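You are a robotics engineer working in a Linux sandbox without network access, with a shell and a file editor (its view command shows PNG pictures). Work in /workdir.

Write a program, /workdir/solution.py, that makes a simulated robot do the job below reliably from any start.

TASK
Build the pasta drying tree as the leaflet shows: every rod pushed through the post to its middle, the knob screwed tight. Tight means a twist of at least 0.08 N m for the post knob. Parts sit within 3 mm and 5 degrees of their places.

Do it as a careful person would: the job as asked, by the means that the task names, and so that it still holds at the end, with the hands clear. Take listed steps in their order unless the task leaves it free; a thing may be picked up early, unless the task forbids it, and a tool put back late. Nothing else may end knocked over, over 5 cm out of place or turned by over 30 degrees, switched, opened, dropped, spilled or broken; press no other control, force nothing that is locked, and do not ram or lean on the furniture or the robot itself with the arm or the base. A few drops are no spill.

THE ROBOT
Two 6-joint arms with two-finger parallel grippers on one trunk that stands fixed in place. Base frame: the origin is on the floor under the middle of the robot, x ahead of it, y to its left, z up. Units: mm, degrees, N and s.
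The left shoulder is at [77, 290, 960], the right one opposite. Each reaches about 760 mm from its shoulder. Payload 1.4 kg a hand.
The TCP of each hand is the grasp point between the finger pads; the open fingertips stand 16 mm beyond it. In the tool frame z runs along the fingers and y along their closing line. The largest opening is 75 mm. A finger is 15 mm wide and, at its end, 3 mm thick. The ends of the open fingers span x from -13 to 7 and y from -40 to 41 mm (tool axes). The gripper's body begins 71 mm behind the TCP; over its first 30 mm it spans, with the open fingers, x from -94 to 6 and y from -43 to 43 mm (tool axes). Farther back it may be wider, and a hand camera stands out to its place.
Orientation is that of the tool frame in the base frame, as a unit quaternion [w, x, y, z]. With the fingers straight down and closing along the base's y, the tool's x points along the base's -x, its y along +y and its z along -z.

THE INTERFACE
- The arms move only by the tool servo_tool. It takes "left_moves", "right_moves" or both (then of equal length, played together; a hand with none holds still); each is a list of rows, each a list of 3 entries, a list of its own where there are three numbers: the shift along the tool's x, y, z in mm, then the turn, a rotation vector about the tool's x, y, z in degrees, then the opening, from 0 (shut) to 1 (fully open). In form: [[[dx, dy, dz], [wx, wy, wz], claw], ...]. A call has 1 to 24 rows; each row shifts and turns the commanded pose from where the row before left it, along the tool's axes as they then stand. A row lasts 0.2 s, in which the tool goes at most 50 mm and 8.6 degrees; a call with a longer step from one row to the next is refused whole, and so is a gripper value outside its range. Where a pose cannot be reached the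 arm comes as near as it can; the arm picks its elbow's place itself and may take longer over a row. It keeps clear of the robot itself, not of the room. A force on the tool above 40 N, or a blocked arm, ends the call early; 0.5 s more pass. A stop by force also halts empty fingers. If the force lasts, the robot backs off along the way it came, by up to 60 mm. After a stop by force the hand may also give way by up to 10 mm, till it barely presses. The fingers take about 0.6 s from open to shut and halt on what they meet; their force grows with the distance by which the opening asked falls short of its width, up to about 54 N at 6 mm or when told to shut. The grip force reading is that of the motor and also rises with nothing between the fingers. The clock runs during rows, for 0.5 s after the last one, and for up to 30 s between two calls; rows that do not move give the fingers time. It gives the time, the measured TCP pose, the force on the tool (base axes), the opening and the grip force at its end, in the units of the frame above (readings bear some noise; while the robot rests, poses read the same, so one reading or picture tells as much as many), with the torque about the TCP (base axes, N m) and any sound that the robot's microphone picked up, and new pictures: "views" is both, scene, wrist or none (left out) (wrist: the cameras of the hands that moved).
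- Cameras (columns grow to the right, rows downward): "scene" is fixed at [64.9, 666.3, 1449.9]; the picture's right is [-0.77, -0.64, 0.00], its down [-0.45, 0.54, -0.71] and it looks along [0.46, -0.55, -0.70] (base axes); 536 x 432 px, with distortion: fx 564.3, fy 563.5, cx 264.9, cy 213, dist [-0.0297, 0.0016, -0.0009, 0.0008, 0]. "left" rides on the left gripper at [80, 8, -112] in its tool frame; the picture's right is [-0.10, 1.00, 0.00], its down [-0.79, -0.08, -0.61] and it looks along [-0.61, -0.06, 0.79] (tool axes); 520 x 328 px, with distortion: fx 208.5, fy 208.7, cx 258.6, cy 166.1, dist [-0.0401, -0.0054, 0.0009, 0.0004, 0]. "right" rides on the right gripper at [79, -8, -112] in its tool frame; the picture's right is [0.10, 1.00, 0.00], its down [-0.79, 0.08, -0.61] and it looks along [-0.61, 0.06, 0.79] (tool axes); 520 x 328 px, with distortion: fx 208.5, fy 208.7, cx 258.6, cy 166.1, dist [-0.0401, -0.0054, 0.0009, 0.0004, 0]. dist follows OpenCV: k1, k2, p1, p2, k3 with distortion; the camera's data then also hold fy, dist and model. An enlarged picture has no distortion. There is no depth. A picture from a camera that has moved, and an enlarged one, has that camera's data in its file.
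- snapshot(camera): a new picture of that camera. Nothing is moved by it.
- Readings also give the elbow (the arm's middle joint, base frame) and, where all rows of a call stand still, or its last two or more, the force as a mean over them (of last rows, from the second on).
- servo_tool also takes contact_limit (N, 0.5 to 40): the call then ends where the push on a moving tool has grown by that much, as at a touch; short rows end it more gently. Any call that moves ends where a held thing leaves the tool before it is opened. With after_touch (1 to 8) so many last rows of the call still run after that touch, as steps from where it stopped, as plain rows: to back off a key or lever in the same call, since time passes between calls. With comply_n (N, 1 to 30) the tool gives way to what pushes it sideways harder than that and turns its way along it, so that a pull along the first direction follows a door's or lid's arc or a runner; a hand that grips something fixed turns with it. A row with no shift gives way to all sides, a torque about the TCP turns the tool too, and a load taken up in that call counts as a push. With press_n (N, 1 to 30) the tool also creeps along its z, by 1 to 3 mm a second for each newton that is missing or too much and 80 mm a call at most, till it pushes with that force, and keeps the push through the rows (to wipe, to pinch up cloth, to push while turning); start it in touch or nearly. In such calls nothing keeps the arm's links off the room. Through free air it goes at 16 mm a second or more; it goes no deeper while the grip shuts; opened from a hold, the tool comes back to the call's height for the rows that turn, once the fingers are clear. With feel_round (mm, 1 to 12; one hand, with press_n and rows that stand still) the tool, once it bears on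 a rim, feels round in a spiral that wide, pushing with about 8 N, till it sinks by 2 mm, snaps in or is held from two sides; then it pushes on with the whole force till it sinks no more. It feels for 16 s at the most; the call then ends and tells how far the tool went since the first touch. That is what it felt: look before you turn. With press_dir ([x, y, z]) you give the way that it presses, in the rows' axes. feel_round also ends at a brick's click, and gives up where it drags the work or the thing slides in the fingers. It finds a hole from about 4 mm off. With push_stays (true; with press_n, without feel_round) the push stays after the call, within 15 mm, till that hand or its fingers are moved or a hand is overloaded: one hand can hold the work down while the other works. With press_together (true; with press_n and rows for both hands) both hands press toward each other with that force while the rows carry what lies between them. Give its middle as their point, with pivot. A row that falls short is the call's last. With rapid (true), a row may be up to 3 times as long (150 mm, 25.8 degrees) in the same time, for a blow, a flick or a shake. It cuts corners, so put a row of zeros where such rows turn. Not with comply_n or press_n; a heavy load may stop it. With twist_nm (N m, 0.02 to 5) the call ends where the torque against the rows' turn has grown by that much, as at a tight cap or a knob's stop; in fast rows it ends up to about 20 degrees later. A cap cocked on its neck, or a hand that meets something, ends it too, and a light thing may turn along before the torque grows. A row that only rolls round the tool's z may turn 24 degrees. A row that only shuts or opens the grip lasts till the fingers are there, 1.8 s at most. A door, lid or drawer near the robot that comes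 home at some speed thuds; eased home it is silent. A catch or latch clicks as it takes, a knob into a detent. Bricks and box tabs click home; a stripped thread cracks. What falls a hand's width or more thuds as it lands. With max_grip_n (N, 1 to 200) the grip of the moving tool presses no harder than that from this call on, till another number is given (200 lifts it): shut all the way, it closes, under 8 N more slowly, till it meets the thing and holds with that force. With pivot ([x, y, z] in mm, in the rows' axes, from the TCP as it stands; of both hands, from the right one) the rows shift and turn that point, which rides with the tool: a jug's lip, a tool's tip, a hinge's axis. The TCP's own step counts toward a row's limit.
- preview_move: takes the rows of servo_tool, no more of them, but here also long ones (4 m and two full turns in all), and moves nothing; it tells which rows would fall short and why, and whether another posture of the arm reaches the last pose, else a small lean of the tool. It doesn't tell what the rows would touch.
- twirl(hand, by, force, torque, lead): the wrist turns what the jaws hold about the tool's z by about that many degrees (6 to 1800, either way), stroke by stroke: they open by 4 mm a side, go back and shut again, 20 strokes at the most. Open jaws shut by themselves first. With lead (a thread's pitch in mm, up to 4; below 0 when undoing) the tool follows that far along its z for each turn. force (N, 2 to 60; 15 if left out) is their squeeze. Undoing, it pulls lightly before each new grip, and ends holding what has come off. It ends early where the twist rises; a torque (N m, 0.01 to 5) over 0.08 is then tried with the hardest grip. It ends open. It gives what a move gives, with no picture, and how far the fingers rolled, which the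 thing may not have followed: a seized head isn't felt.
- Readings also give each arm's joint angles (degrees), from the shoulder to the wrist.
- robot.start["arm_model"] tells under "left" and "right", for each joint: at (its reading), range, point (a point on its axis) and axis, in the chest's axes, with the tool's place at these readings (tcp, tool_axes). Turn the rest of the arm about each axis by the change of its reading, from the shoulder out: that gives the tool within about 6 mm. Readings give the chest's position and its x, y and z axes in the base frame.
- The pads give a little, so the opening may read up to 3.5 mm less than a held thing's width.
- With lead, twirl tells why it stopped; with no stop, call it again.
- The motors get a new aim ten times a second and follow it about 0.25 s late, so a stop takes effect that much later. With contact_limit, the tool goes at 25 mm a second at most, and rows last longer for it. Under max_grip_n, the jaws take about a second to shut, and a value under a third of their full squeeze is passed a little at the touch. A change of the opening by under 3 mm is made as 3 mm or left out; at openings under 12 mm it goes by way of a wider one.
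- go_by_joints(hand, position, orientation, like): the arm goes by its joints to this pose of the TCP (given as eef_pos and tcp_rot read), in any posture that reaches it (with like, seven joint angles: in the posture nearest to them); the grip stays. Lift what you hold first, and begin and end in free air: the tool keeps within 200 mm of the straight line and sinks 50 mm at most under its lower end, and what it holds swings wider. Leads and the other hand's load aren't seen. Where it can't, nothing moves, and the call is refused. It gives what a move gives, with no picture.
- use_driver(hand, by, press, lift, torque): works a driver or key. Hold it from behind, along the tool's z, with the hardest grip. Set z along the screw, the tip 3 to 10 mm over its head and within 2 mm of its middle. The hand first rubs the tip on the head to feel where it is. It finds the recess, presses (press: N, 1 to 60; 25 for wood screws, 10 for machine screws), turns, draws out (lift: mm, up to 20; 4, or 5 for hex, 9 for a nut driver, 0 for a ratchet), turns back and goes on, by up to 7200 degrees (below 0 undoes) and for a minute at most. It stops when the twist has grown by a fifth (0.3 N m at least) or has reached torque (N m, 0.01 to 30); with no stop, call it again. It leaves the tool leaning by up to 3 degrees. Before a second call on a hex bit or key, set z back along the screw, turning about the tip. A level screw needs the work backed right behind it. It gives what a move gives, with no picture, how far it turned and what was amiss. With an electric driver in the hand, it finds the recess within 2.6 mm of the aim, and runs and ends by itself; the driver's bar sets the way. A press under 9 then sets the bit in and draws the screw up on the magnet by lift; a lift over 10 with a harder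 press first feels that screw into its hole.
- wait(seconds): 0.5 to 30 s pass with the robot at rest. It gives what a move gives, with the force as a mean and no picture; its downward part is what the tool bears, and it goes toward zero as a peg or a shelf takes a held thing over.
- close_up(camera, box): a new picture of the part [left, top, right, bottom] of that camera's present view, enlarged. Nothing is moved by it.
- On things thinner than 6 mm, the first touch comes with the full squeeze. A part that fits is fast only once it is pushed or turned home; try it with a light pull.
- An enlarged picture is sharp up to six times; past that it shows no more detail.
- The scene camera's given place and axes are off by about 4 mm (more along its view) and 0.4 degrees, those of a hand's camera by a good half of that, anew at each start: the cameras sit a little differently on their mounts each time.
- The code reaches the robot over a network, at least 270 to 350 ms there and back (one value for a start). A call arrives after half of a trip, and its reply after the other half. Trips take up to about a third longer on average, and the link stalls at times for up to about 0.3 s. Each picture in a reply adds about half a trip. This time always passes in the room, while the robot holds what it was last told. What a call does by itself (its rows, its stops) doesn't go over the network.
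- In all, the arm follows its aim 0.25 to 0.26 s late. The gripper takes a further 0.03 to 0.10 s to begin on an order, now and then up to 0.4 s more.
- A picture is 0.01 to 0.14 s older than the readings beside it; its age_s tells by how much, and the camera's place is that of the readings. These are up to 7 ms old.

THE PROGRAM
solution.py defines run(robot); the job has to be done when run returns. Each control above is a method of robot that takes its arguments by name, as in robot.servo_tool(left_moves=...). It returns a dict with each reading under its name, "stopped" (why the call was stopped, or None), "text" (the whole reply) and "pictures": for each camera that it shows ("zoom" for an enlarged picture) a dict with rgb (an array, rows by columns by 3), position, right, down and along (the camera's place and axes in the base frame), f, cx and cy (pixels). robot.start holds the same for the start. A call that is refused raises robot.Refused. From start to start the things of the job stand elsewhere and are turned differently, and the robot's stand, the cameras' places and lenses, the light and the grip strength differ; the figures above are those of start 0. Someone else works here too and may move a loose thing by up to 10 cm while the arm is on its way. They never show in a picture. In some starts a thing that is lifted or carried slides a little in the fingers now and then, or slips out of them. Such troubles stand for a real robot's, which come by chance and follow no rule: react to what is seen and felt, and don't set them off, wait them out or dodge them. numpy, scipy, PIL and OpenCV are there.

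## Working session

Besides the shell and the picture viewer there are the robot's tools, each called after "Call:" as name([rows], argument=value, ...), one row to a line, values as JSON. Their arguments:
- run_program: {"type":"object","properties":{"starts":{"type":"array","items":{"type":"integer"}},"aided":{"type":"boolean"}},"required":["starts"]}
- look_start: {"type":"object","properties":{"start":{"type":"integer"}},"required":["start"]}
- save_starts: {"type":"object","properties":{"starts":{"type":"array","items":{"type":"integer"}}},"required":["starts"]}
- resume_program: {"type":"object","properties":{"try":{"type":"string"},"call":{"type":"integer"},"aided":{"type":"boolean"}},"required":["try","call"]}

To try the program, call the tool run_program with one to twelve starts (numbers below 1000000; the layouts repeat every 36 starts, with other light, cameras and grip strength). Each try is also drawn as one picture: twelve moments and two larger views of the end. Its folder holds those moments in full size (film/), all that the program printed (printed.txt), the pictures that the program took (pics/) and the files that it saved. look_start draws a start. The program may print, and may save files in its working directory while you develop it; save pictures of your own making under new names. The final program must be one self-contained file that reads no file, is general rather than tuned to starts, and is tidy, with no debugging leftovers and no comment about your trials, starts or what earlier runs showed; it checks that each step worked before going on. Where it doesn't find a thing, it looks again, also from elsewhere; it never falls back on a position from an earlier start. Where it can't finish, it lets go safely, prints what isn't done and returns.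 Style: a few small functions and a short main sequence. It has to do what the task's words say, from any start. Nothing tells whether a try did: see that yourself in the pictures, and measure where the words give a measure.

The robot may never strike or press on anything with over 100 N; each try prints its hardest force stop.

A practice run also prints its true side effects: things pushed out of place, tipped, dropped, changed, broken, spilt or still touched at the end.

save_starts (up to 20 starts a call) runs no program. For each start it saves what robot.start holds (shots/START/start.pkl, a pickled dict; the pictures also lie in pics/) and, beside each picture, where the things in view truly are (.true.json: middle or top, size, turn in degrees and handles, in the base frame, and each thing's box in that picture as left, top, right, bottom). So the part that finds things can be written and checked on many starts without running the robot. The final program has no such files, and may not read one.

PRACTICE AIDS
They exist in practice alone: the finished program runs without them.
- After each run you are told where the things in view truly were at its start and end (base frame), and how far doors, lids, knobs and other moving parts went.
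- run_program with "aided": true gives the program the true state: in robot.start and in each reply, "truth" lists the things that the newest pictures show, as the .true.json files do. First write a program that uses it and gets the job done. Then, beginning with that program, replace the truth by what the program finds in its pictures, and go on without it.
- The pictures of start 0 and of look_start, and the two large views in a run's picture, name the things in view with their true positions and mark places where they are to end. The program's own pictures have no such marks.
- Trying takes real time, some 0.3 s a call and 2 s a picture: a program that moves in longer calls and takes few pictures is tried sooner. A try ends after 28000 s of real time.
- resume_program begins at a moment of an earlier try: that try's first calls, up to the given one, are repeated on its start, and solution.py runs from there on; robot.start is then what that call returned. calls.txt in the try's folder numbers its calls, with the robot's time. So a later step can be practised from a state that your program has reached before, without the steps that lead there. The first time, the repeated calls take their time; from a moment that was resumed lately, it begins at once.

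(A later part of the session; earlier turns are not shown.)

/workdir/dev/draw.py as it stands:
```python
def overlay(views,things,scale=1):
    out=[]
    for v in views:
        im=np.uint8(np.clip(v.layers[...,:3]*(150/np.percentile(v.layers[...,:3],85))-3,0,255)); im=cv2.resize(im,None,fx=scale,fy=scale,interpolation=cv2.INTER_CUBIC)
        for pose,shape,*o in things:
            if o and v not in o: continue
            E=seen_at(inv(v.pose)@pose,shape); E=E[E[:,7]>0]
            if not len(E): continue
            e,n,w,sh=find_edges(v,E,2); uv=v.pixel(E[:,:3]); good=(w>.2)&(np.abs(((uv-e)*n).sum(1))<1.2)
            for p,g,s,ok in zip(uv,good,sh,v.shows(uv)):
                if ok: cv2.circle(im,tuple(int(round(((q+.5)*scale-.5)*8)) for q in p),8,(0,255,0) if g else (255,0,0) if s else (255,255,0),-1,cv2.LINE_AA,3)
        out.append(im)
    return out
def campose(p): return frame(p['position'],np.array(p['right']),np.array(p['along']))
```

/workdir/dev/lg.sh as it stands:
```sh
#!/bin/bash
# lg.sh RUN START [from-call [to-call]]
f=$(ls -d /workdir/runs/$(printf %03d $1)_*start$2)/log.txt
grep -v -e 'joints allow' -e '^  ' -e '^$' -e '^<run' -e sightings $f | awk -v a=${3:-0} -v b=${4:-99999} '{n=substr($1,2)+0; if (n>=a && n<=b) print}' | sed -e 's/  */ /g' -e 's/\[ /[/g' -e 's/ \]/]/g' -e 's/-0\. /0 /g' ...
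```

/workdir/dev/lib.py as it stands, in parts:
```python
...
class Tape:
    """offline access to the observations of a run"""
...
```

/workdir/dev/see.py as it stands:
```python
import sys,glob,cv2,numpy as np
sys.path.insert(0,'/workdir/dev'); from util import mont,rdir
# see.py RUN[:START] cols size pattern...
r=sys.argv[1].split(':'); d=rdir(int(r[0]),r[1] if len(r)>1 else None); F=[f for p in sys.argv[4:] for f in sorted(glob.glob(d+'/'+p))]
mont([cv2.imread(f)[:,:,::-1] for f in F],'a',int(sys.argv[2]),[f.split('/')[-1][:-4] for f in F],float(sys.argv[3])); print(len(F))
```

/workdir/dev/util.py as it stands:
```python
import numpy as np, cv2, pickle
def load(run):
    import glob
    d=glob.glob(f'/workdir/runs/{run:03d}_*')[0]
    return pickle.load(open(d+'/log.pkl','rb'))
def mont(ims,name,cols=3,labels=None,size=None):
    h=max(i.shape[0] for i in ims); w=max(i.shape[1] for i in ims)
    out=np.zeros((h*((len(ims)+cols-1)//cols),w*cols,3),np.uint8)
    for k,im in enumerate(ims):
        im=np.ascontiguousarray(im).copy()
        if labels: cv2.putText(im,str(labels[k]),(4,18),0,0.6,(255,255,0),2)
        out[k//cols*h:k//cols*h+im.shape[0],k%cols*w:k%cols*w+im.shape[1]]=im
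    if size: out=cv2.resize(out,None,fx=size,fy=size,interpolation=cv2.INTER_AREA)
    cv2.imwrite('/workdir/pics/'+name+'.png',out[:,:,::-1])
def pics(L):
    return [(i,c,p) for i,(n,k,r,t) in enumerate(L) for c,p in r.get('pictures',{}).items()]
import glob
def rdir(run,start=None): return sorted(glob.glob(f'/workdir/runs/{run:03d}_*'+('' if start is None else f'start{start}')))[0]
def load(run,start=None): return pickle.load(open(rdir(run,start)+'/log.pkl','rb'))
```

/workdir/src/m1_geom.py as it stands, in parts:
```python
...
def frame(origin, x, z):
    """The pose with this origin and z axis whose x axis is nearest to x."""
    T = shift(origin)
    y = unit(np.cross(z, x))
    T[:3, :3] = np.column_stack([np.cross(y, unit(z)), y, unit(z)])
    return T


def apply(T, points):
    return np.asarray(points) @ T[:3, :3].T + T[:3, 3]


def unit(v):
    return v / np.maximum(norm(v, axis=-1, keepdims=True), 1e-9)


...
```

```bash
cd /workdir; dev/lg.sh 31 7 171 190 | grep -v TROU| cut -c1-200; dev/lg.sh 31 7 277 310 | grep 'err \[' | cut -c1-200;  python3 dev/see.py 31:7 1 0.8 o0180* o0225* o0281* o0310*
```

```text
[171] obs left [2.5 2.7 -0.7 0 0.4 0.3] right [-0.5 -0.2 -1.5 -0.2 0.7 0.4] pair [0.4 -2 0 0 0 0.7] post [-0.1 -0.1 0.4 0 0.5 0.2] 5/12 74/98 317/354 110/116 [214]
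[171] pair of feet true [368 -3 764] y49 t0 err [1 0 0] | post true [368 -3 958] y-43 t1 err [2 5 -2]
[171] joint [6.3 3.8 -18.5 0 1.3 0.8] [0.7 -1.9 -3.9]
[172] by readings [1.1 -0.2 0.1 0.2 0.2 0]
[173] by readings [0.4 -0.2 -1 0 -0.1 -0.1]
[176] obs left [0.3 -0.3 0.2 0 0 0] right [0 0 0 0 0 0] pair [-0.1 0.3 0 0 0 0] post [0 0 0 0.1 0.1 0] 10/44 73/92 270/319 119/135 [196, 184, 194, 101, 193, 193, 84, 189, 51, 106, 50, 195, 197, 192, 8
[176] pair of feet true [368 -3 764] y49 t0 err [1 0 0] | post true [367 -8 941] y-42 t0 err [2 5 -2]
[176] joint [-0.1 -0.4 -0.6 0 -0.1 0] [-0.9 0.1 -1.2]
[180] obs left [-0.3 -0.3 0.8 -0.1 -0.1 0.1] right [0 0 0 0 0 0] pair [0.1 -0.1 0 0 0 0] post [0 0 -0.4 -0.1 0 0] 8/45 71/88 261/305 112/126 [183, 155, 92, 50, 183, 178, 188, 106, 181, 56, 186, 38, 18
[180] pair of feet true [368 -3 764] y49 t0 err [1 0 0] | post true [368 -8 938] y-42 t1 err [1 4 -2]
[180] joint [-3 -1.1 1.8 0.1 -0.9 -0.2] [-2.1 0.9 -0.2]
[185] obs left [-2 -1.5 0.2 0.1 -0.1 -0.2] right [0 0 0 0 0 0] pair [0.3 -0.2 0 0 0 0] post [0 -0.2 1.5 -0.2 -0.1 0] 25/39 68/89 265/301 108/126 [199, 190, 191, 190, 206]
[185] pair of feet true [368 -3 764] y49 t0 err [1 0 0] | post true [368 -6 938] y-42 t1 err [2 1 0]
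[185] joint [-4.5 -2.4 0 0.4 -0.9 0.3] [0.3 1.3 -1.7]
[190] obs left [0 -0.7 0 0.1 -0.1 0] right [0 0 0 0 0 0] pair [-0.3 0.1 0 0 0 -0.2] post [0 0.1 -0.8 0 0.2 0] 41/57 71/99 276/320 101/125 [210]
[190] pair of feet true [368 -3 764] y49 t0 err [1 0 0] | post true [367 -3 936] y-42 t0 err [2 2 0]
[190] joint [1.3 1 1.8 0.1 0 -0.5] [-0.8 1.6 -0.2]
[277] post true [356 6 916] y-42 t1 err [1 2 1] | rod true [369 -6 907] y-42 t40 err [2 2 1]
[281] post true [355 8 916] y-42 t2 err [1 2 1] | rod true [365 -1 907] y-42 t40 err [1 2 1]
[285] post true [355 8 916] y-42 t1 err [1 2 1] | rod true [365 0 907] y-42 t40 err [1 2 1]
[289] post true [356 8 916] y-42 t1 err [1 2 1] | rod true [365 0 907] y-42 t41 err [1 2 1]
[293] post true [355 8 916] y-42 t1 err [1 2 1] | rod true [364 0 907] y-42 t41 err [1 2 1]
[297] post true [355 7 916] y-42 t1 err [1 2 1] | rod true [365 -1 907] y-42 t41 err [1 2 1]
[301] post true [355 7 916] y-42 t1 err [1 2 1] | rod true [365 -1 907] y-42 t41 err [1 2 1]
[305] post true [355 8 916] y-42 t1 err [1 1 1] | rod true [364 0 907] y-42 t41 err [1 1 0]
[310] post true [358 6 916] y-41 t0 err [1 1 1] | rod true [373 -9 905] y-41 t45 err [2 2 1]
4
```

View /workdir/pics/a.png

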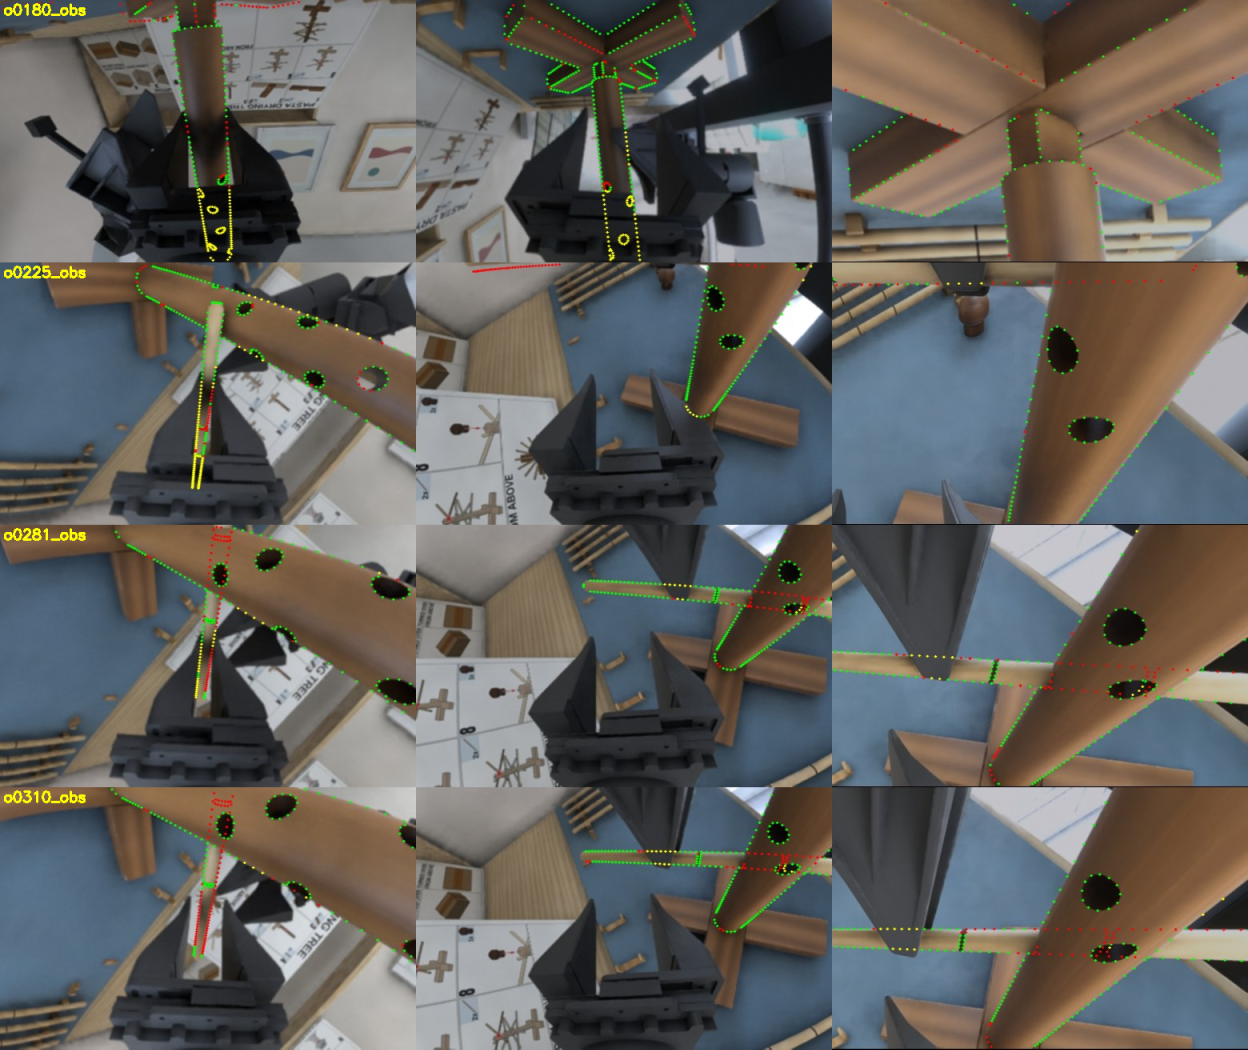

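```bash
cd /workdir; cat > /tmp/a.py <<'E'
exec(open('/workdir/dev/lib.py').read())
t=Tape(31,7); w=unit(np.array([-np.cos(np.radians(-42)),-np.sin(np.radians(-42)),0])); F=inv(frame([358,6,906],w,Z))
for k in range(259,372):
    name,a,r=t.calls[k]
    if name=='servo_tool':
        n=min(x for x in t.obs if x>=k); st=t.obs[n][0][0][1]
        rows=np.array([x[0]+x[1] for x in a['right_moves']])
        print(k,len(rows),'at',apply(F,r['right_eef_pos']),'aim',apply(F,st['aim'][:3,3]) if n<=k+3 else '', 'q',(st['goal']-st['q_read']) if n<=k+3 else '',r['right_width'],[l for l in r['text'].split('\n') if 'short' in l])
E
python3 /tmp/a.py | sed 's/  */ /g'
```

```text
260 14 at [-174.3 7.5 9.4] aim [-176.6 7.6 9. ] q [-0.2 -0.2 -0.4 0.4 -0.4 -0.1] 28.1 []
264 2 at [-176.3 7.8 12.3] aim q 28.1 []
265 3 at [-175.7 6.9 12. ] aim q 9.4 []
266 14 at [-128. 2.2 23.2] aim [-125.4 3.4 28.5] q [-0. -0.2 -0.4 1. -0.3 -0.5] 9.4 []
270 10 at [-93.7 6.9 21.8] aim [-91.9 7.1 26.8] q [ 0. -0.2 0.1 -0. -0.1 -0.1] 9.4 []
274 10 at [-59.1 6.6 20.9] aim [-57.3 6.6 25.3] q [ 0. -0. 0. -0.1 -0.1 -0.4] 9.4 []
278 3 at [-52. 5.3 22.2] aim [-50.8 6.7 25.2] q [-0. -0.1 0.3 -0.2 0. -0.1] 9.4 []
282 2 at [-51.3 5.3 21.8] aim [-50.5 6.1 25.6] q [-0. -0.1 0.1 0. 0.1 -0.2] 9.4 []
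286 2 at [-52.3 5.6 21.7] aim [-53.1 6.9 25.4] q [ 0.1 -0. 0. 0.1 0.1 -0.1] 9.4 []
290 2 at [-53.5 6.3 21.8] aim [-55. 7.5 25.5] q [ 0.1 -0.1 0.4 -0.7 0. -0.1] 9.4 []
294 2 at [-54.2 6.7 21.5] aim [-58.2 6. 27.2] q [-0.1 -0. 0.2 -0.4 -0.1 -0.2] 9.4 []
298 2 at [-52.1 6.5 21.5] aim [-53.7 6.1 26.7] q [-0.3 0. 0.1 -0.4 0.1 -0.2] 9.4 []
302 2 at [-51.2 6. 21.7] aim [-51.1 7. 25.3] q [-0.1 0.1 -0.1 0.1 0.2 -0.2] 9.4 []
306 8 at [-66.1 5.4 16.6] aim q 9.4 []
307 3 at [-65.6 5.3 16.8] aim [-66.1 5.4 16.6] q [-0.1 0. -0.1 0.1 0.1 0. ] 28.3 []
311 5 at [-67.8 4.8 9.2] aim [-69.5 3.8 10.1] q [-0. -0.3 -0.7 0.9 -0.1 -0.3] 28.3 []
315 2 at [-68.8 3.7 13.1] aim q 28.3 []
316 3 at [-67.5 3.2 13.3] aim q 9.7 []
317 8 at [-44. 2.9 18. ] aim [-41.8 2.8 23.1] q [ 0.1 0. -0.5 0.7 -0. -0.1] 9.7 []
321 3 at [-36.9 2.1 18.7] aim [-35.5 2.7 23.4] q [-0. -0.1 -0.1 0.2 -0.1 -0.2] 9.7 []
325 4 at [-39.6 1.5 14.6] aim q 9.7 []
326 3 at [-38.9 1.3 14.7] aim [-39.6 1.5 14.6] q [-0.1 0.1 -0.2 0.3 -0.1 0. ] 27.6 []
330 3 at [-39.4 3.4 10. ] aim [-40.1 5.6 6. ] q [-0.1 -0.5 -0.3 0.5 -0.2 -0.2] 27.6 []
334 2 at [-39.4 5.7 12.6] aim q 27.6 []
335 2 at [-39.8 3.3 15. ] aim q 27.6 []
336 2 at [-40.9 1.3 14.6] aim q 27.6 []
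337 3 at [-40.2 1.5 14.4] aim q 9.4 []
338 5 at [-51.3 2.5 10.9] aim [-55.7 2.4 9.5] q [-0.3 -0.2 -0.4 0.6 0.1 -0.6] 9.4 []
342 2 at [-54.8 3. 11.1] aim [-58.3 5.9 11.2] q [-0.1 -0.3 0.1 0.3 0.2 -0.1] 9.4 []
346 2 at [-54. 3.7 11.7] aim [-54. 4.8 15.8] q [-0.1 -0.2 -0.2 0.4 0.3 -0.2] 9.4 []
350 5 at [-49. 2.1 13.9] aim q 9.4 []
351 3 at [-49.5 2.2 13.4] aim [-49. 2.1 13.9] q [ 0.1 -0. -0.1 0.2 0. -0.1] 27.6 []
355 2 at [-48.5 4.5 12.8] aim [-47. 3.6 18.3] q [ 0.1 -0.1 -0.2 0. 0.1 -0.3] 27.6 []
359 2 at [-46.8 4.3 14.5] aim q 27.6 []
360 2 at [-48.9 5. 14.4] aim q 27.6 []
361 2 at [-47.5 2.5 12.6] aim q 27.6 []
362 3 at [-48. 2.4 12.5] aim q 9.4 []
363 5 at [-37.8 2.3 16. ] aim [-36.3 2.8 20.9] q [ 0. -0. -0.4 0.8 -0.1 -0.4] 9.4 []
367 4 at [-41.2 0.9 13.9] aim q 9.4 []
368 3 at [-40.8 0.8 14. ] aim [-41.2 0.9 13.9] q [-0.1 0. 0. -0. -0. -0. ] 28.5 []
```

```bash
cd /workdir; wc -l src/*.py; ls dev; cat src/m1_geom.py
```

```text
  285 src/m1_geom.py
  226 src/m2_vision.py
  227 src/m3_arm.py
  341 src/m4_cell.py
  125 src/m5_see.py
  265 src/m6_hands.py
  372 src/m7_steps.py
 1841 total
base0.py
c1.py
cal5.pkl
draw.py
dry.py
e1.py
e10.py
e11.py
e12.py
e13.py
e14.py
e15.py
e16.py
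e17.py
e18.py
e19.py
e2.py
e3.py
e4.py
e5.py
e6.py
e7.py
e8.py
e9.py
ed.py
f1.py
f2.py
f3.py
g1.py
g2.py
g3.py
g4.py
g5.py
harness.py
kin.py
lg.sh
lib.py
mk.sh
plot.py
rod1.py
see.py
t1.py
t10.py
t11.py
t12.py
t13.py
t14.py
t15.py
t16.py
t17.py
t18.py
t19.py
t2.py
t20.py
t21.py
t22.py
t23.py
t24.py
t25.py
t26.py
t27.py
t3.py
t4.py
t5.py
t6.py
t7.py
t8.py
t9.py
util.py
vis0.py
"""Builds the pasta drying tree: two feet, the post, eight rods and the knob.

Poses are 4 x 4 matrices in the base frame; units are mm, degrees, N and s.
Parts are measured by fitting their known outlines to edges in the pictures.
"""
import collections
import contextlib
import copy
import functools
import itertools

import cv2
import numpy as np
from numpy.linalg import inv, norm
from scipy.optimize import least_squares
from scipy.spatial.distance import cdist
from scipy.spatial.transform import Rotation


class Trouble(Exception):
    """A step did not work."""


class Missing(Trouble):
    """A part is not where it was last seen."""

    def __init__(self, part):
        super().__init__(f"the {part.name} is not where it was")
        self.part = part


# ---------------------------------------------------------------- frames

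X, Y, Z = np.eye(3)


def shift(*p):
    T = np.eye(4)
    T[:3, 3] = p[0] if len(p) == 1 else p
    return T


def turn(axis, degrees):
    """A turn about an axis; an array of angles gives an array of poses."""
    vector = np.multiply.outer(np.radians(degrees), np.asarray(axis, float))
    T = np.zeros(vector.shape[:-1] + (4, 4)) + np.eye(4)
    T[..., :3, :3] = cv2.Rodrigues(vector)[0] if vector.ndim == 1 else Rotation.from_rotvec(vector).as_matrix()
    return T


def twist(v):
    return shift(v[:3]) @ turn(v[3:6], 1)


def untwist(T):
    return np.r_[T[:3, 3], Rotation.from_matrix(T[:3, :3]).as_rotvec(degrees=True)]


def between(A, B, part):
    """The pose part of the way from A to B."""
    return A @ twist(part * untwist(inv(A) @ B))


def frame(origin, x, z):
    """The pose with this origin and z axis whose x axis is nearest to x."""
    T = shift(origin)
    y = unit(np.cross(z, x))
    T[:3, :3] = np.column_stack([np.cross(y, unit(z)), y, unit(z)])
    return T


def apply(T, points):
    return np.asarray(points) @ T[:3, :3].T + T[:3, 3]


def unit(v):
    return v / np.maximum(norm(v, axis=-1, keepdims=True), 1e-9)


def heading(v):
    return np.degrees(np.arctan2(v[1], v[0]))


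def wrap(degrees, period=360):
    return (degrees + period / 2) % period - period / 2


def ramp(x, low, high):
    return np.clip((x - low) / (high - low), 0, 1)


def grid(*axes):
    return np.array(list(itertools.product(*axes)), float)


# ---------------------------------------------------------------- the kit

TABLE_Z, BOARD_Z = 740, 752
RACK_Y = (-195, -235, -275, -315, -355, 275, 315, 355)
RACK = [shift(0, y, 13) @ turn(Y, 90) for y in RACK_Y]     # rods, in the board's frame
CRADLE = frame([138, 143, 22], Z, -Y)                      # the post, in the board's frame
POST_R, POST_TOP, TENON = 18, 290, 22                      # the post's origin is at its shoulder
ROUNDING = 1                                               # of the wood's edges
HOLES = [shift(0, 0, 130 + 20 * i) @ turn(Z, a) @ turn(Y, 90)
         for i, a in enumerate((0, 90, 45, 135, 22.5, 112.5, 67.5, 157.5))]
ROD_R, ROD_END, ROD_RING = 5, 140, 26
KNOB = [(12, 0), (12, 13)], [(11, 13.5), (17, 20), (17, 29), (15, 32.5), (8, 38)]   # radius and height

# An outline is a table with a row for each edge point: place, tangent (anticlockwise
# round the thing as the eye sees it), the kind of edge, and whether the eye can see it.
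WOOD, PALE, DARK, BLUE, CREASE, GREY = range(6)


def edges(points, tangents, kind, seen=True):
    n = len(points)
    return np.column_stack([points, np.broadcast_to(tangents, (n, 3)),
                            np.broadcast_to(kind, n), np.broadcast_to(seen, n)])


def moved(T, outline):
    return np.column_stack([apply(T, outline[:, :3]), outline[:, 3:6] @ T[:3, :3].T, outline[:, 6:]])


def seen_at(T, shape):
    """The outline of a shape that has the pose T in the eye's frame."""
    return moved(T, shape(inv(T)[:3, 3]))


def line(a, b, n):
    return np.linspace(a, b, n + 2)[1:-1]


def circle(n):
    t = np.arange(n) * 2 * np.pi / n
    return np.column_stack([np.cos(t), np.sin(t), 0 * t])


def ridge(points, n1, n2, eye, kind, radius=0):
    """The edge, rounded to a radius, between two faces with the normals n1 and n2."""
    a, b = ((unit(eye - points) * n).sum(1, keepdims=True) for n in (n1, n2))
    front, back = np.maximum(a, b)[:, 0], np.minimum(a, b)[:, 0]
    bulge = unit(np.where(a * b > 0, n1 + n2, n1 * np.abs(b) + n2 * np.abs(a)))
    return edges(points + radius * (bulge - n1 - n2), np.cross(n1, n2) * np.sign(a - b),
                 np.where(back > 0, CREASE, kind), (front > .1) & ((back < 0) | (back > .15)))


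def flanks(r, z0, z1, n, eye, kind):
    """The two sides of a cylinder along z."""
    spread = np.degrees(np.arccos(min(1, r / norm(eye[:2]))))
    feet = [(s, r * turn(Z, heading(eye) + s * spread)[:3, 0]) for s in (1, -1)]
    return np.vstack([edges(line(p + z0 * Z, p + z1 * Z, n), s * Z, kind) for s, p in feet])


def block(low, high, counts, eye, kind):
    corner, out = np.array([low, high], float), []
    for (k, i, j), a, b in itertools.product(((0, 1, 2), (1, 2, 0), (2, 0, 1)), (0, 1), (0, 1)):
        ends = corner.copy()
        ends[:, i], ends[:, j] = corner[a, i], corner[b, j]
        out.append(ridge(line(*ends, counts[k]), np.eye(3)[i] * (2 * a - 1),
                         np.eye(3)[j] * (2 * b - 1), eye, kind, ROUNDING))
    return np.vstack(out)


def only(outline, keep):
    outline[:, 7] *= keep
    return outline


def behind_block(points, eye, low, high):
    """Whether a block lies between each point and the eye."""
    ray = eye - points
    a, b = ((np.array(corner) - points) / np.where(np.abs(ray) < 1e-6, 1e-6, ray) for corner in (low, high))
    return np.maximum(np.minimum(a, b).max(1), 0) < np.maximum(a, b).min(1)


def behind_balls(points, eye, balls):
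    """Whether one of the balls lies between each point and the eye."""
    ray, reach = unit(points - eye), norm(points - eye, axis=1)
    along = np.clip(ray @ (balls[:, :3] - eye).T, 0, reach[:, None] - 6)
    square = ((balls[:, :3] - eye) ** 2).sum(1) - 2 * along * (ray @ (balls[:, :3] - eye).T) + along ** 2
    return (square < balls[:, 3] ** 2).any(1)


def turned_shape(profiles, eye, n, kind):
    """The outline of convex bodies turned about z."""
    to_eye = inv(frame(eye, X + .3 * Y + .1 * Z, -eye))

    def flat(points):
        local = apply(to_eye, points)
        return np.float32(local[:, :2] / local[:, 2:] * 1e3)

    bodies = [np.vstack([r * circle(48) + z * Z for r, z in profile]) for profile in profiles]
    hulls = [b[cv2.convexHull(flat(b), clockwise=True, returnPoints=False)[:, 0]] for b in bodies]
    out = []
    for hull in hulls:
        side = np.roll(hull, -1, 0) - hull
        run = np.r_[0, np.cumsum(norm(np.roll(flat(hull), -1, 0) - flat(hull), axis=1))]
        k, part = np.divmod(np.interp(np.arange(n) / n * run[-1], run, np.arange(len(run))), 1)
        points = hull[k.astype(int)] + part[:, None] * side[k.astype(int)]
        others = [flat(h) for h in hulls if h is not hull]
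        free = [all(cv2.pointPolygonTest(h, tuple(p.tolist()), False) < 0 for h in others) for p in flat(points)]
        out.append(edges(points, unit(side[k.astype(int)]), kind, free))
    return np.vstack(out)


def fingers_shape(eye):
    """The open fingers in the tool's frame, as the hand's own camera sees them."""
    sides = [([-5.2, 37.5, 14.9], [-43.3, 37.5, -40.5]), ([8.4, 43.9, -15.4], [7.2, 40.8, 7]),
             ([9.2, 58.4, -52.4], [8.4, 43.9, -15.4])]
    return np.vstack([edges(line(a, b, 10) * [1, s, 1], s * unit(np.subtract(b, a)) * [1, s, 1], GREY)
                      for a, b in sides for s in (1, -1)])


def knob_shape(eye):
    return turned_shape(KNOB, eye, 40, WOOD)


def board_shape(eye):
    plate = block([-170, -400, -12], [170, 400, 0], (14, 36, 0), eye, BLUE)
    rods = [moved(T, rod_shape(apply(inv(T), eye), 12)) for T in RACK]
    post = moved(CRADLE, post_shape(apply(inv(CRADLE), eye), 16, 4))
    return np.vstack([only(plate, plate[:, 6] == BLUE), post] + rods)


def foot_shape(eye, notch_up):
    """A foot along x, about its middle."""
    out = []
    for low, high in ((-110, -22.4), (22.4, 110)):
        b = block([low, -22, -12], [high, 22, 12], (14, 7, 2), eye, WOOD)
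        at_notch = np.abs(b[:, 0]) < 23.5
        b[at_notch, 6] = CREASE
        out.append(only(b, ~at_notch | notch_up & (b[:, 2] > 10.9)))
    top = 0 if notch_up else 12
    u, v = (12.4, 8.4) if notch_up else (8.4, 12.4)
    for s in (1, -1):
        out.append(ridge(line([-22, 22 * s, top], [22, 22 * s, top], 6), Z, s * Y, eye, WOOD, ROUNDING))
        out.append(edges(line([s * u, -v, top], [s * u, v, top], 5), s * Y, DARK, eye[2] > top))
        out.append(edges(line([-u, s * v, top], [u, s * v, top], 5), -s * X, DARK, eye[2] > top))
    out = np.vstack(out)
    return only(out, ~(behind_block(out[:, :3], eye, [-109, -21, -11], [-23.5, 21, 11])
                       | behind_block(out[:, :3], eye, [23.5, -21, -11], [109, 21, 11])))


def feet_shape(eye):
    """Both feet when they are joined, with the cross foot along x."""
    out = []
    for T, notch_up in ((np.eye(4), False), (turn(Z, 90), True)):
        own_eye = apply(inv(T), eye)
        foot = foot_shape(own_eye, notch_up)
        mortise = (foot[:, 6] == DARK) & (foot[:, 2] > 11)
        free = ~behind_block(foot[:, :3], own_eye, [-23.5, -110, -12], [23.5, 110, 12.5])
        out.append(moved(T, only(foot, mortise | free)))
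    return np.vstack(out)


def post_shape(eye, along=50, round_hole=12):
    out = [flanks(POST_R, 0, POST_TOP, along, eye, WOOD)]
    c = circle(2 * round_hole)
    for z, up in ((0, -Z), (POST_TOP, Z)):
        rim = ridge(POST_R * c + z * Z, c, up, eye, WOOD, ROUNDING)
        out.append(only(rim, rim[:, 6] == WOOD))
    c = circle(round_hole)
    mouth = 5.27 * c + np.outer(np.sqrt(POST_R ** 2 - (5.27 * c[:, 1]) ** 2), Z)
    normal = mouth * [0, 1, 1] / POST_R
    for hole, flip in itertools.product(HOLES, (0, 180)):
        T = hole @ turn(X, flip)
        facing = (unit(apply(inv(T), eye) - mouth) * normal).sum(1)
        out.append(moved(T, edges(mouth, np.cross(normal, c), DARK, facing > .25)))
    tenon = block([-12, -8, -TENON], [12, 8, 0], (round_hole // 2,) * 3, eye, WOOD)
    ray = eye - tenon[:, :3]
    at_shoulder = tenon[:, :2] - ray[:, :2] * tenon[:, 2:3] / ray[:, 2:]
    out.append(only(tenon, (tenon[:, 2] < -.5) & ((eye[2] < 0) | (norm(at_shoulder, axis=1) > POST_R + 1))))
    return np.vstack(out)


def rod_shape(eye, along=70):
    """A rod along z, about its middle."""
    c, out = circle(max(6, along // 4)), [flanks(ROD_R, 2 - ROD_END, ROD_END - 2, along, eye, PALE)]
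    for s in (1, -1):
        tip = ridge(3.2 * c + s * ROD_END * Z, unit(c + s * Z), s * Z, eye, PALE)
        out.append(only(tip, tip[:, 6] == PALE))
    for ring, s in itertools.product((ROD_RING, -ROD_RING), (1, -1)):
        points = ROD_R * c + (ring + s) * Z
        out.append(edges(points, np.cross(c, s * Z), DARK, (unit(eye - points) * c).sum(1) > .45))
    return np.vstack(out)
```

```bash
cd /workdir; cat src/m2_vision.py
```

```text
# ---------------------------------------------------------------- pictures

class View:
    """A picture, its camera's pose, and soft maps of the colours that matter."""

    def __init__(self, picture, pose, balance, zoom=1):
        self.pose, self.zoom = pose, zoom
        self.focal = np.array([picture["f"], picture.get("fy", picture["f"])])
        self.centre = np.array([picture["cx"], picture["cy"]])
        self.dist = picture.get("dist", np.zeros(5))
        self.size = np.array(picture["rgb"].shape[1::-1])
        rgb = cv2.GaussianBlur(np.float32(picture["rgb"] * balance), (0, 0), .7) + 3
        robot = cv2.morphologyEx(np.float32(classes(rgb)[..., 3]), cv2.MORPH_OPEN, np.ones((5, 5)))
        self.layers = np.dstack([rgb, robot])

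    def pixel(self, local):
        """Pixels of points given in the camera's frame."""
        x, y = (local[..., i] / np.maximum(local[..., 2], 1e-3) for i in (0, 1))
        k1, k2, p1, p2 = self.dist[:4]
        r = np.minimum(x * x + y * y, 3.2)
        g = 1 + k1 * r + k2 * r * r
        return np.stack([x * g + 2 * p1 * x * y + p2 * (r + 2 * x * x),
                         y * g + p1 * (r + 2 * y * y) + 2 * p2 * x * y], -1) * self.focal + self.centre

    def project(self, points):
        return self.pixel(apply(inv(self.pose), points))

    def shows(self, uv):
        return ((uv > 2) & (uv < self.size - 3)).all(-1)

    def box(self, points):
        """The part of the picture, in its own proportions, that holds these points."""
        uv = np.clip(self.project(points), 0, self.size)
        half = self.size * np.clip((np.ptp(uv, axis=0) / self.size).max() + .04, 1 / 6, .98) / 2
        middle = np.clip((uv.min(0) + uv.max(0)) / 2, half, self.size - half)
        return np.r_[middle - half, middle + half].round(1).tolist()

    def without(self, balls):
        """The same view with these balls painted over, as if the robot hid them."""
        view, local = copy.copy(self), apply(inv(self.pose), balls[:, :3])
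        view.layers, ahead = self.layers.copy(), local[:, 2] > .5 * norm(local, axis=1)
        radii = balls[ahead, 3] * self.focal[0] / local[ahead, 2] + 1.5
        for uv, radius in zip(self.pixel(local[ahead]).round().astype(int), radii):
            cv2.circle(view.layers, uv.tolist(), int(radius), (40, 40, 40, 1), -1)
        return view

    def sample(self, uv):
        flat = np.float32(np.clip(uv, -9, 999)).reshape(len(uv), -1, 2)
        return cv2.remap(self.layers, flat, None, cv2.INTER_LINEAR,
                         borderMode=cv2.BORDER_REPLICATE).reshape(uv.shape[:-1] + (4,))

    def colours(self, points):
        """Blue, wood and pale at these places; all zero where a place is hidden or out of view."""
        uv = self.project(points)
        return classes(self.sample(uv)[..., :3])[..., :3] * self.shows(uv)[..., None]


def camera_pose(picture):
    return frame(picture["position"], picture["right"], np.array(picture["along"]))


def classes(rgb):
    """How far each colour is that of the board, dark wood, pale wood and the robot."""
    warm, red = np.log(rgb[..., 0] / rgb[..., 2]), np.log(rgb[..., 0] / rgb[..., 1])
    blue, wood = ramp(-red, .12, .19), ramp(red, .19, .26)
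    grey = (1 - blue) * ramp(-warm, -.12, -.02) * ramp(-rgb.mean(-1), -125, -105)
    return np.stack([blue, wood, ramp(warm, .12, .27) * (1 - wood), grey], -1)


def white_balance(rgb):
    """Gains that give the board, the bluest large thing in the picture, its own colour."""
    c = cv2.blur(np.float32(rgb), (5, 5)).reshape(-1, 3) + 3
    c = c[c.mean(1) > 45]
    red = np.log(c[:, 0] / c[:, 1])
    board = np.median(c[red < np.percentile(red, 1) + .06], 0)
    return np.exp([-.24, 0, .18]) * board[1] / board


def common_shift(score, steps, normal, reach):
    """How far across itself each point of an outline moves when the whole is shifted onto the most edges."""
    ticks = np.linspace(-1.2 * reach, 1.2 * reach, 25)
    shifts = grid(ticks, ticks)
    votes = cv2.GaussianBlur(np.float32(np.minimum(score, 4)), (0, 1), max(1, reach / 8))
    index = np.clip(normal @ shifts.T - steps[0], 0, len(steps) - 1).round().astype(int)
    total = np.take_along_axis(votes, index, 1).sum(0) * np.exp(-.15 * (shifts ** 2).sum(1) / reach ** 2)
    return normal @ shifts[total.argmax()]


def find_edges(view, outline, reach):
    """For each outline point: the likeliest edge across it, the normal, a weight, and if it shows."""
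    uv = view.pixel(outline[:, :3])
    tangent = unit(view.pixel(outline[:, :3] + .1 * outline[:, 3:6]) - uv)
    normal = tangent[:, ::-1] * [-1, 1]
    steps = np.arange(-int(1.4 * reach) - 4, int(1.4 * reach) + 5.)
    across = uv[:, None] + steps[:, None] * normal[:, None]
    c = sum(view.sample(across + k * tangent[:, None]) for k in (-1.5, 0, 1.5)) / 3
    c, grey = c[..., :3], c[..., 3]
    slope, steps = norm(c[:, 4:-2] - c[:, 2:-4], axis=2), steps[3:-3]
    warm, light = np.log(c[..., 0] / c[..., 2]), np.log(c.sum(2))
    inner, outer = warm[:, 1:-5], warm[:, 5:-1]
    darker, clear = light[:, 5:-1] - light[:, 1:-5], 1 - grey[:, 6:]
    likely = np.choose(outline[:, 6:7].astype(int), [
        ramp(inner, -.15, .2) * ramp(inner - outer + np.abs(darker), 0, .15) * clear,
        ramp(inner, 0, .2) * ramp(inner - outer - darker, 0, .2) * clear,
        ramp(darker, .1, .4) * ramp(np.maximum(inner, outer), .1, .3),
        ramp(-inner, .1, .25) * ramp(outer - inner, .1, .4),
        .5 * ramp(np.minimum(inner, outer), .2, .4),
        grey[:, :-6] * clear])
    inside = (outline[:, 7] > 0) & (outline[:, 2] > 20) & view.shows(uv)
    peak = (slope >= np.roll(slope, 1, 1)) & (slope > np.roll(slope, -1, 1))
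    score = peak * np.sqrt(slope) * likely * inside[:, None]
    middle, width = (common_shift(score, steps, normal, reach)[:, None], reach / 2) if reach > 4 else (0, reach)
    score = (score * np.exp(-.5 * ((steps - middle) / width) ** 2))[:, 1:-1]
    rows, best = np.arange(len(uv)), score.argmax(1) + 1
    a, b, c = (slope[rows, best + k] for k in (-1, 0, 1))
    offset = steps[best] + np.clip(.5 * (a - c) / np.minimum(a - 2 * b + c, -1e-6), -.5, .5)
    hidden = grey[:, len(steps) // 2:len(steps) // 2 + 7].max(1) > .7
    weight = ramp(b * likely[rows, best], 4, 20) * (score.max(1) > 0)
    return uv + offset[:, None] * normal, normal, weight, inside & ~hidden


class Fit:
    """Parameters x that lay the things of a model on the edges in some views.

    model(x) lists (pose, shape) pairs, or (pose, shape, view, ...) for what only some views show.
    x is drawn to zero with the given spread; reaches say how far edges are sought in each round.
    """

    def __init__(self, views, model, spread, reaches):
        self.x = np.zeros(len(spread))
        prior = np.diag(1 / np.square(np.maximum(spread, 1e-3)))
        for reach in reaches:
            r, weight, shows, widths, J, self.owner = self.linearise(views, model, reach)
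            step = np.zeros(len(spread))
            for scale in np.geomspace(widths / (1 if reach > 3 else 2), np.maximum(.6, widths / 8), 6):
                w = weight / (1 + ((r + J @ step) / scale) ** 2) ** 2
                self.information = J.T @ (J * w[:, None]) + prior
                step = -np.linalg.solve(self.information, J.T @ (w * r) + prior @ self.x)
            self.x = self.x + step
        self.good = (weight > .2) & (np.abs(r + J @ step) < 1.2)
        self.count, self.shows = self.good.sum(), shows | self.good
        self.share = self.count / max(1, self.shows.sum())
        self.score = self.count - .3 * self.shows.sum()
        self.poses = [thing[0] for thing in model(self.x)]

    def linearise(self, views, model, reach):
        nudged = [model(self.x + d) for d in 1e-3 * np.eye(len(self.x))]
        out = []
        for view, (k, (pose, shape, *only_in)) in itertools.product(views, enumerate(model(self.x))):
            if only_in and view not in only_in:
                continue
            poses = inv(view.pose) @ np.array([pose] + [things[k][0] for things in nudged])
            outline = seen_at(poses[0], shape)
            keep = (outline[:, 7] > 0) & (outline[:, 2] > 20) & view.shows(view.pixel(outline[:, :3]))
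            outline = outline[keep] if keep.any() else outline[:1]
            pixels = np.clip(reach * view.focal[0] / np.median(outline[:, 2]), 2, 50)
            edge, normal, weight, shows = find_edges(view, outline, pixels)
            steps, blur = poses @ inv(poses[0]), np.hypot(.95, .3 * view.zoom)
            uv = view.pixel(outline[:, :3] @ steps[:, :3, :3].transpose(0, 2, 1) + steps[:, None, :3, 3])
            r = ((uv - edge) * normal).sum(-1) * (weight > 0) / blur
            ones = np.ones(len(weight), int)
            out.append((r[0], weight, shows, ones * pixels / blur, (r[1:] - r[0]).T / 1e-3, ones * k))
        return [np.concatenate(column) for column in zip(*out)]

    def support(self, *things):
        """How many edge points of these things were found, and how many are in view."""
        mine = np.isin(self.owner, things)
        return self.good[mine].sum(), self.shows[mine].sum()


CELL = 4
MAP_X, MAP_Y = np.arange(60, 800, CELL), np.arange(-640, 640, CELL)
MAP = grid(MAP_X, MAP_Y, [0])


def plan_view(view, z):
    """The picture's colour classes as a map of the level z."""
    return view.colours((MAP + z * Z).reshape(len(MAP_X), -1, 3))


def best_matches(plan, template, extent, yaws, count=1):
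    """Poses at which a template (a function of x and y) agrees best with a map, best first."""
    ticks = np.arange(-extent, extent + 1, CELL)
    cells = grid(ticks, ticks, [0])
    scores = []
    for yaw in yaws:
        kernel = template(*apply(turn(Z, -yaw), cells).T[:2]).reshape(len(ticks), len(ticks), -1)
        scores.append(sum(cv2.filter2D(np.float32(plan[..., c]), -1, np.float32(kernel[..., c]),
                                       borderType=cv2.BORDER_CONSTANT) for c in range(plan.shape[2])))
    scores, found = np.array(scores), []
    for _ in range(count):
        k, i, j = np.unravel_index(scores.argmax(), scores.shape)
        found.append(shift(MAP_X[i], MAP_Y[j], 0) @ turn(Z, yaws[k]))
        scores[:, max(0, i - 8):i + 9, max(0, j - 8):j + 9] = -np.inf
    return found


def board_template(x, y):
    inside = (np.abs(x) < 170) & (np.abs(y) < 400)
    rim = (np.abs(x) < 200) & (np.abs(y) < 430) & ~inside
    rod = (np.abs(x) < 140) & (np.abs(y[:, None] - RACK_Y).min(1) < 7)
    return np.column_stack([inside - 2. * rim - 2. * rod, 0 * x, 2. * rim + 3. * rod - inside])


def fit_board(view, guess, reaches):
    return Fit([view], lambda x: [(guess @ twist(x), board_shape)], [30, 30, 30, 4, 4, 4], reaches)


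def sight_board(view, guess=None):
    """The board's pose as this view has it, or None."""
    def guesses():
        if guess is not None:
            yield guess
        plan = plan_view(view, BOARD_Z + 8)
        flat = shift(BOARD_Z * Z) @ best_matches(plan, board_template, 440, np.arange(-12, 13, 2))[0]
        yield from (flat @ shift(x, y, 0) for x, y in grid((0, -15, 15), (0, -20, 20)))

    fits = []
    for T in guesses():
        fits.append(fit_board(view, T, (16, 10, 6, 4, 2)))
        if fits[-1].share > .8:
            break
    best = max(fits, key=lambda fit: fit.count)
    return best if best.count > 60 and best.share > .5 else None
```

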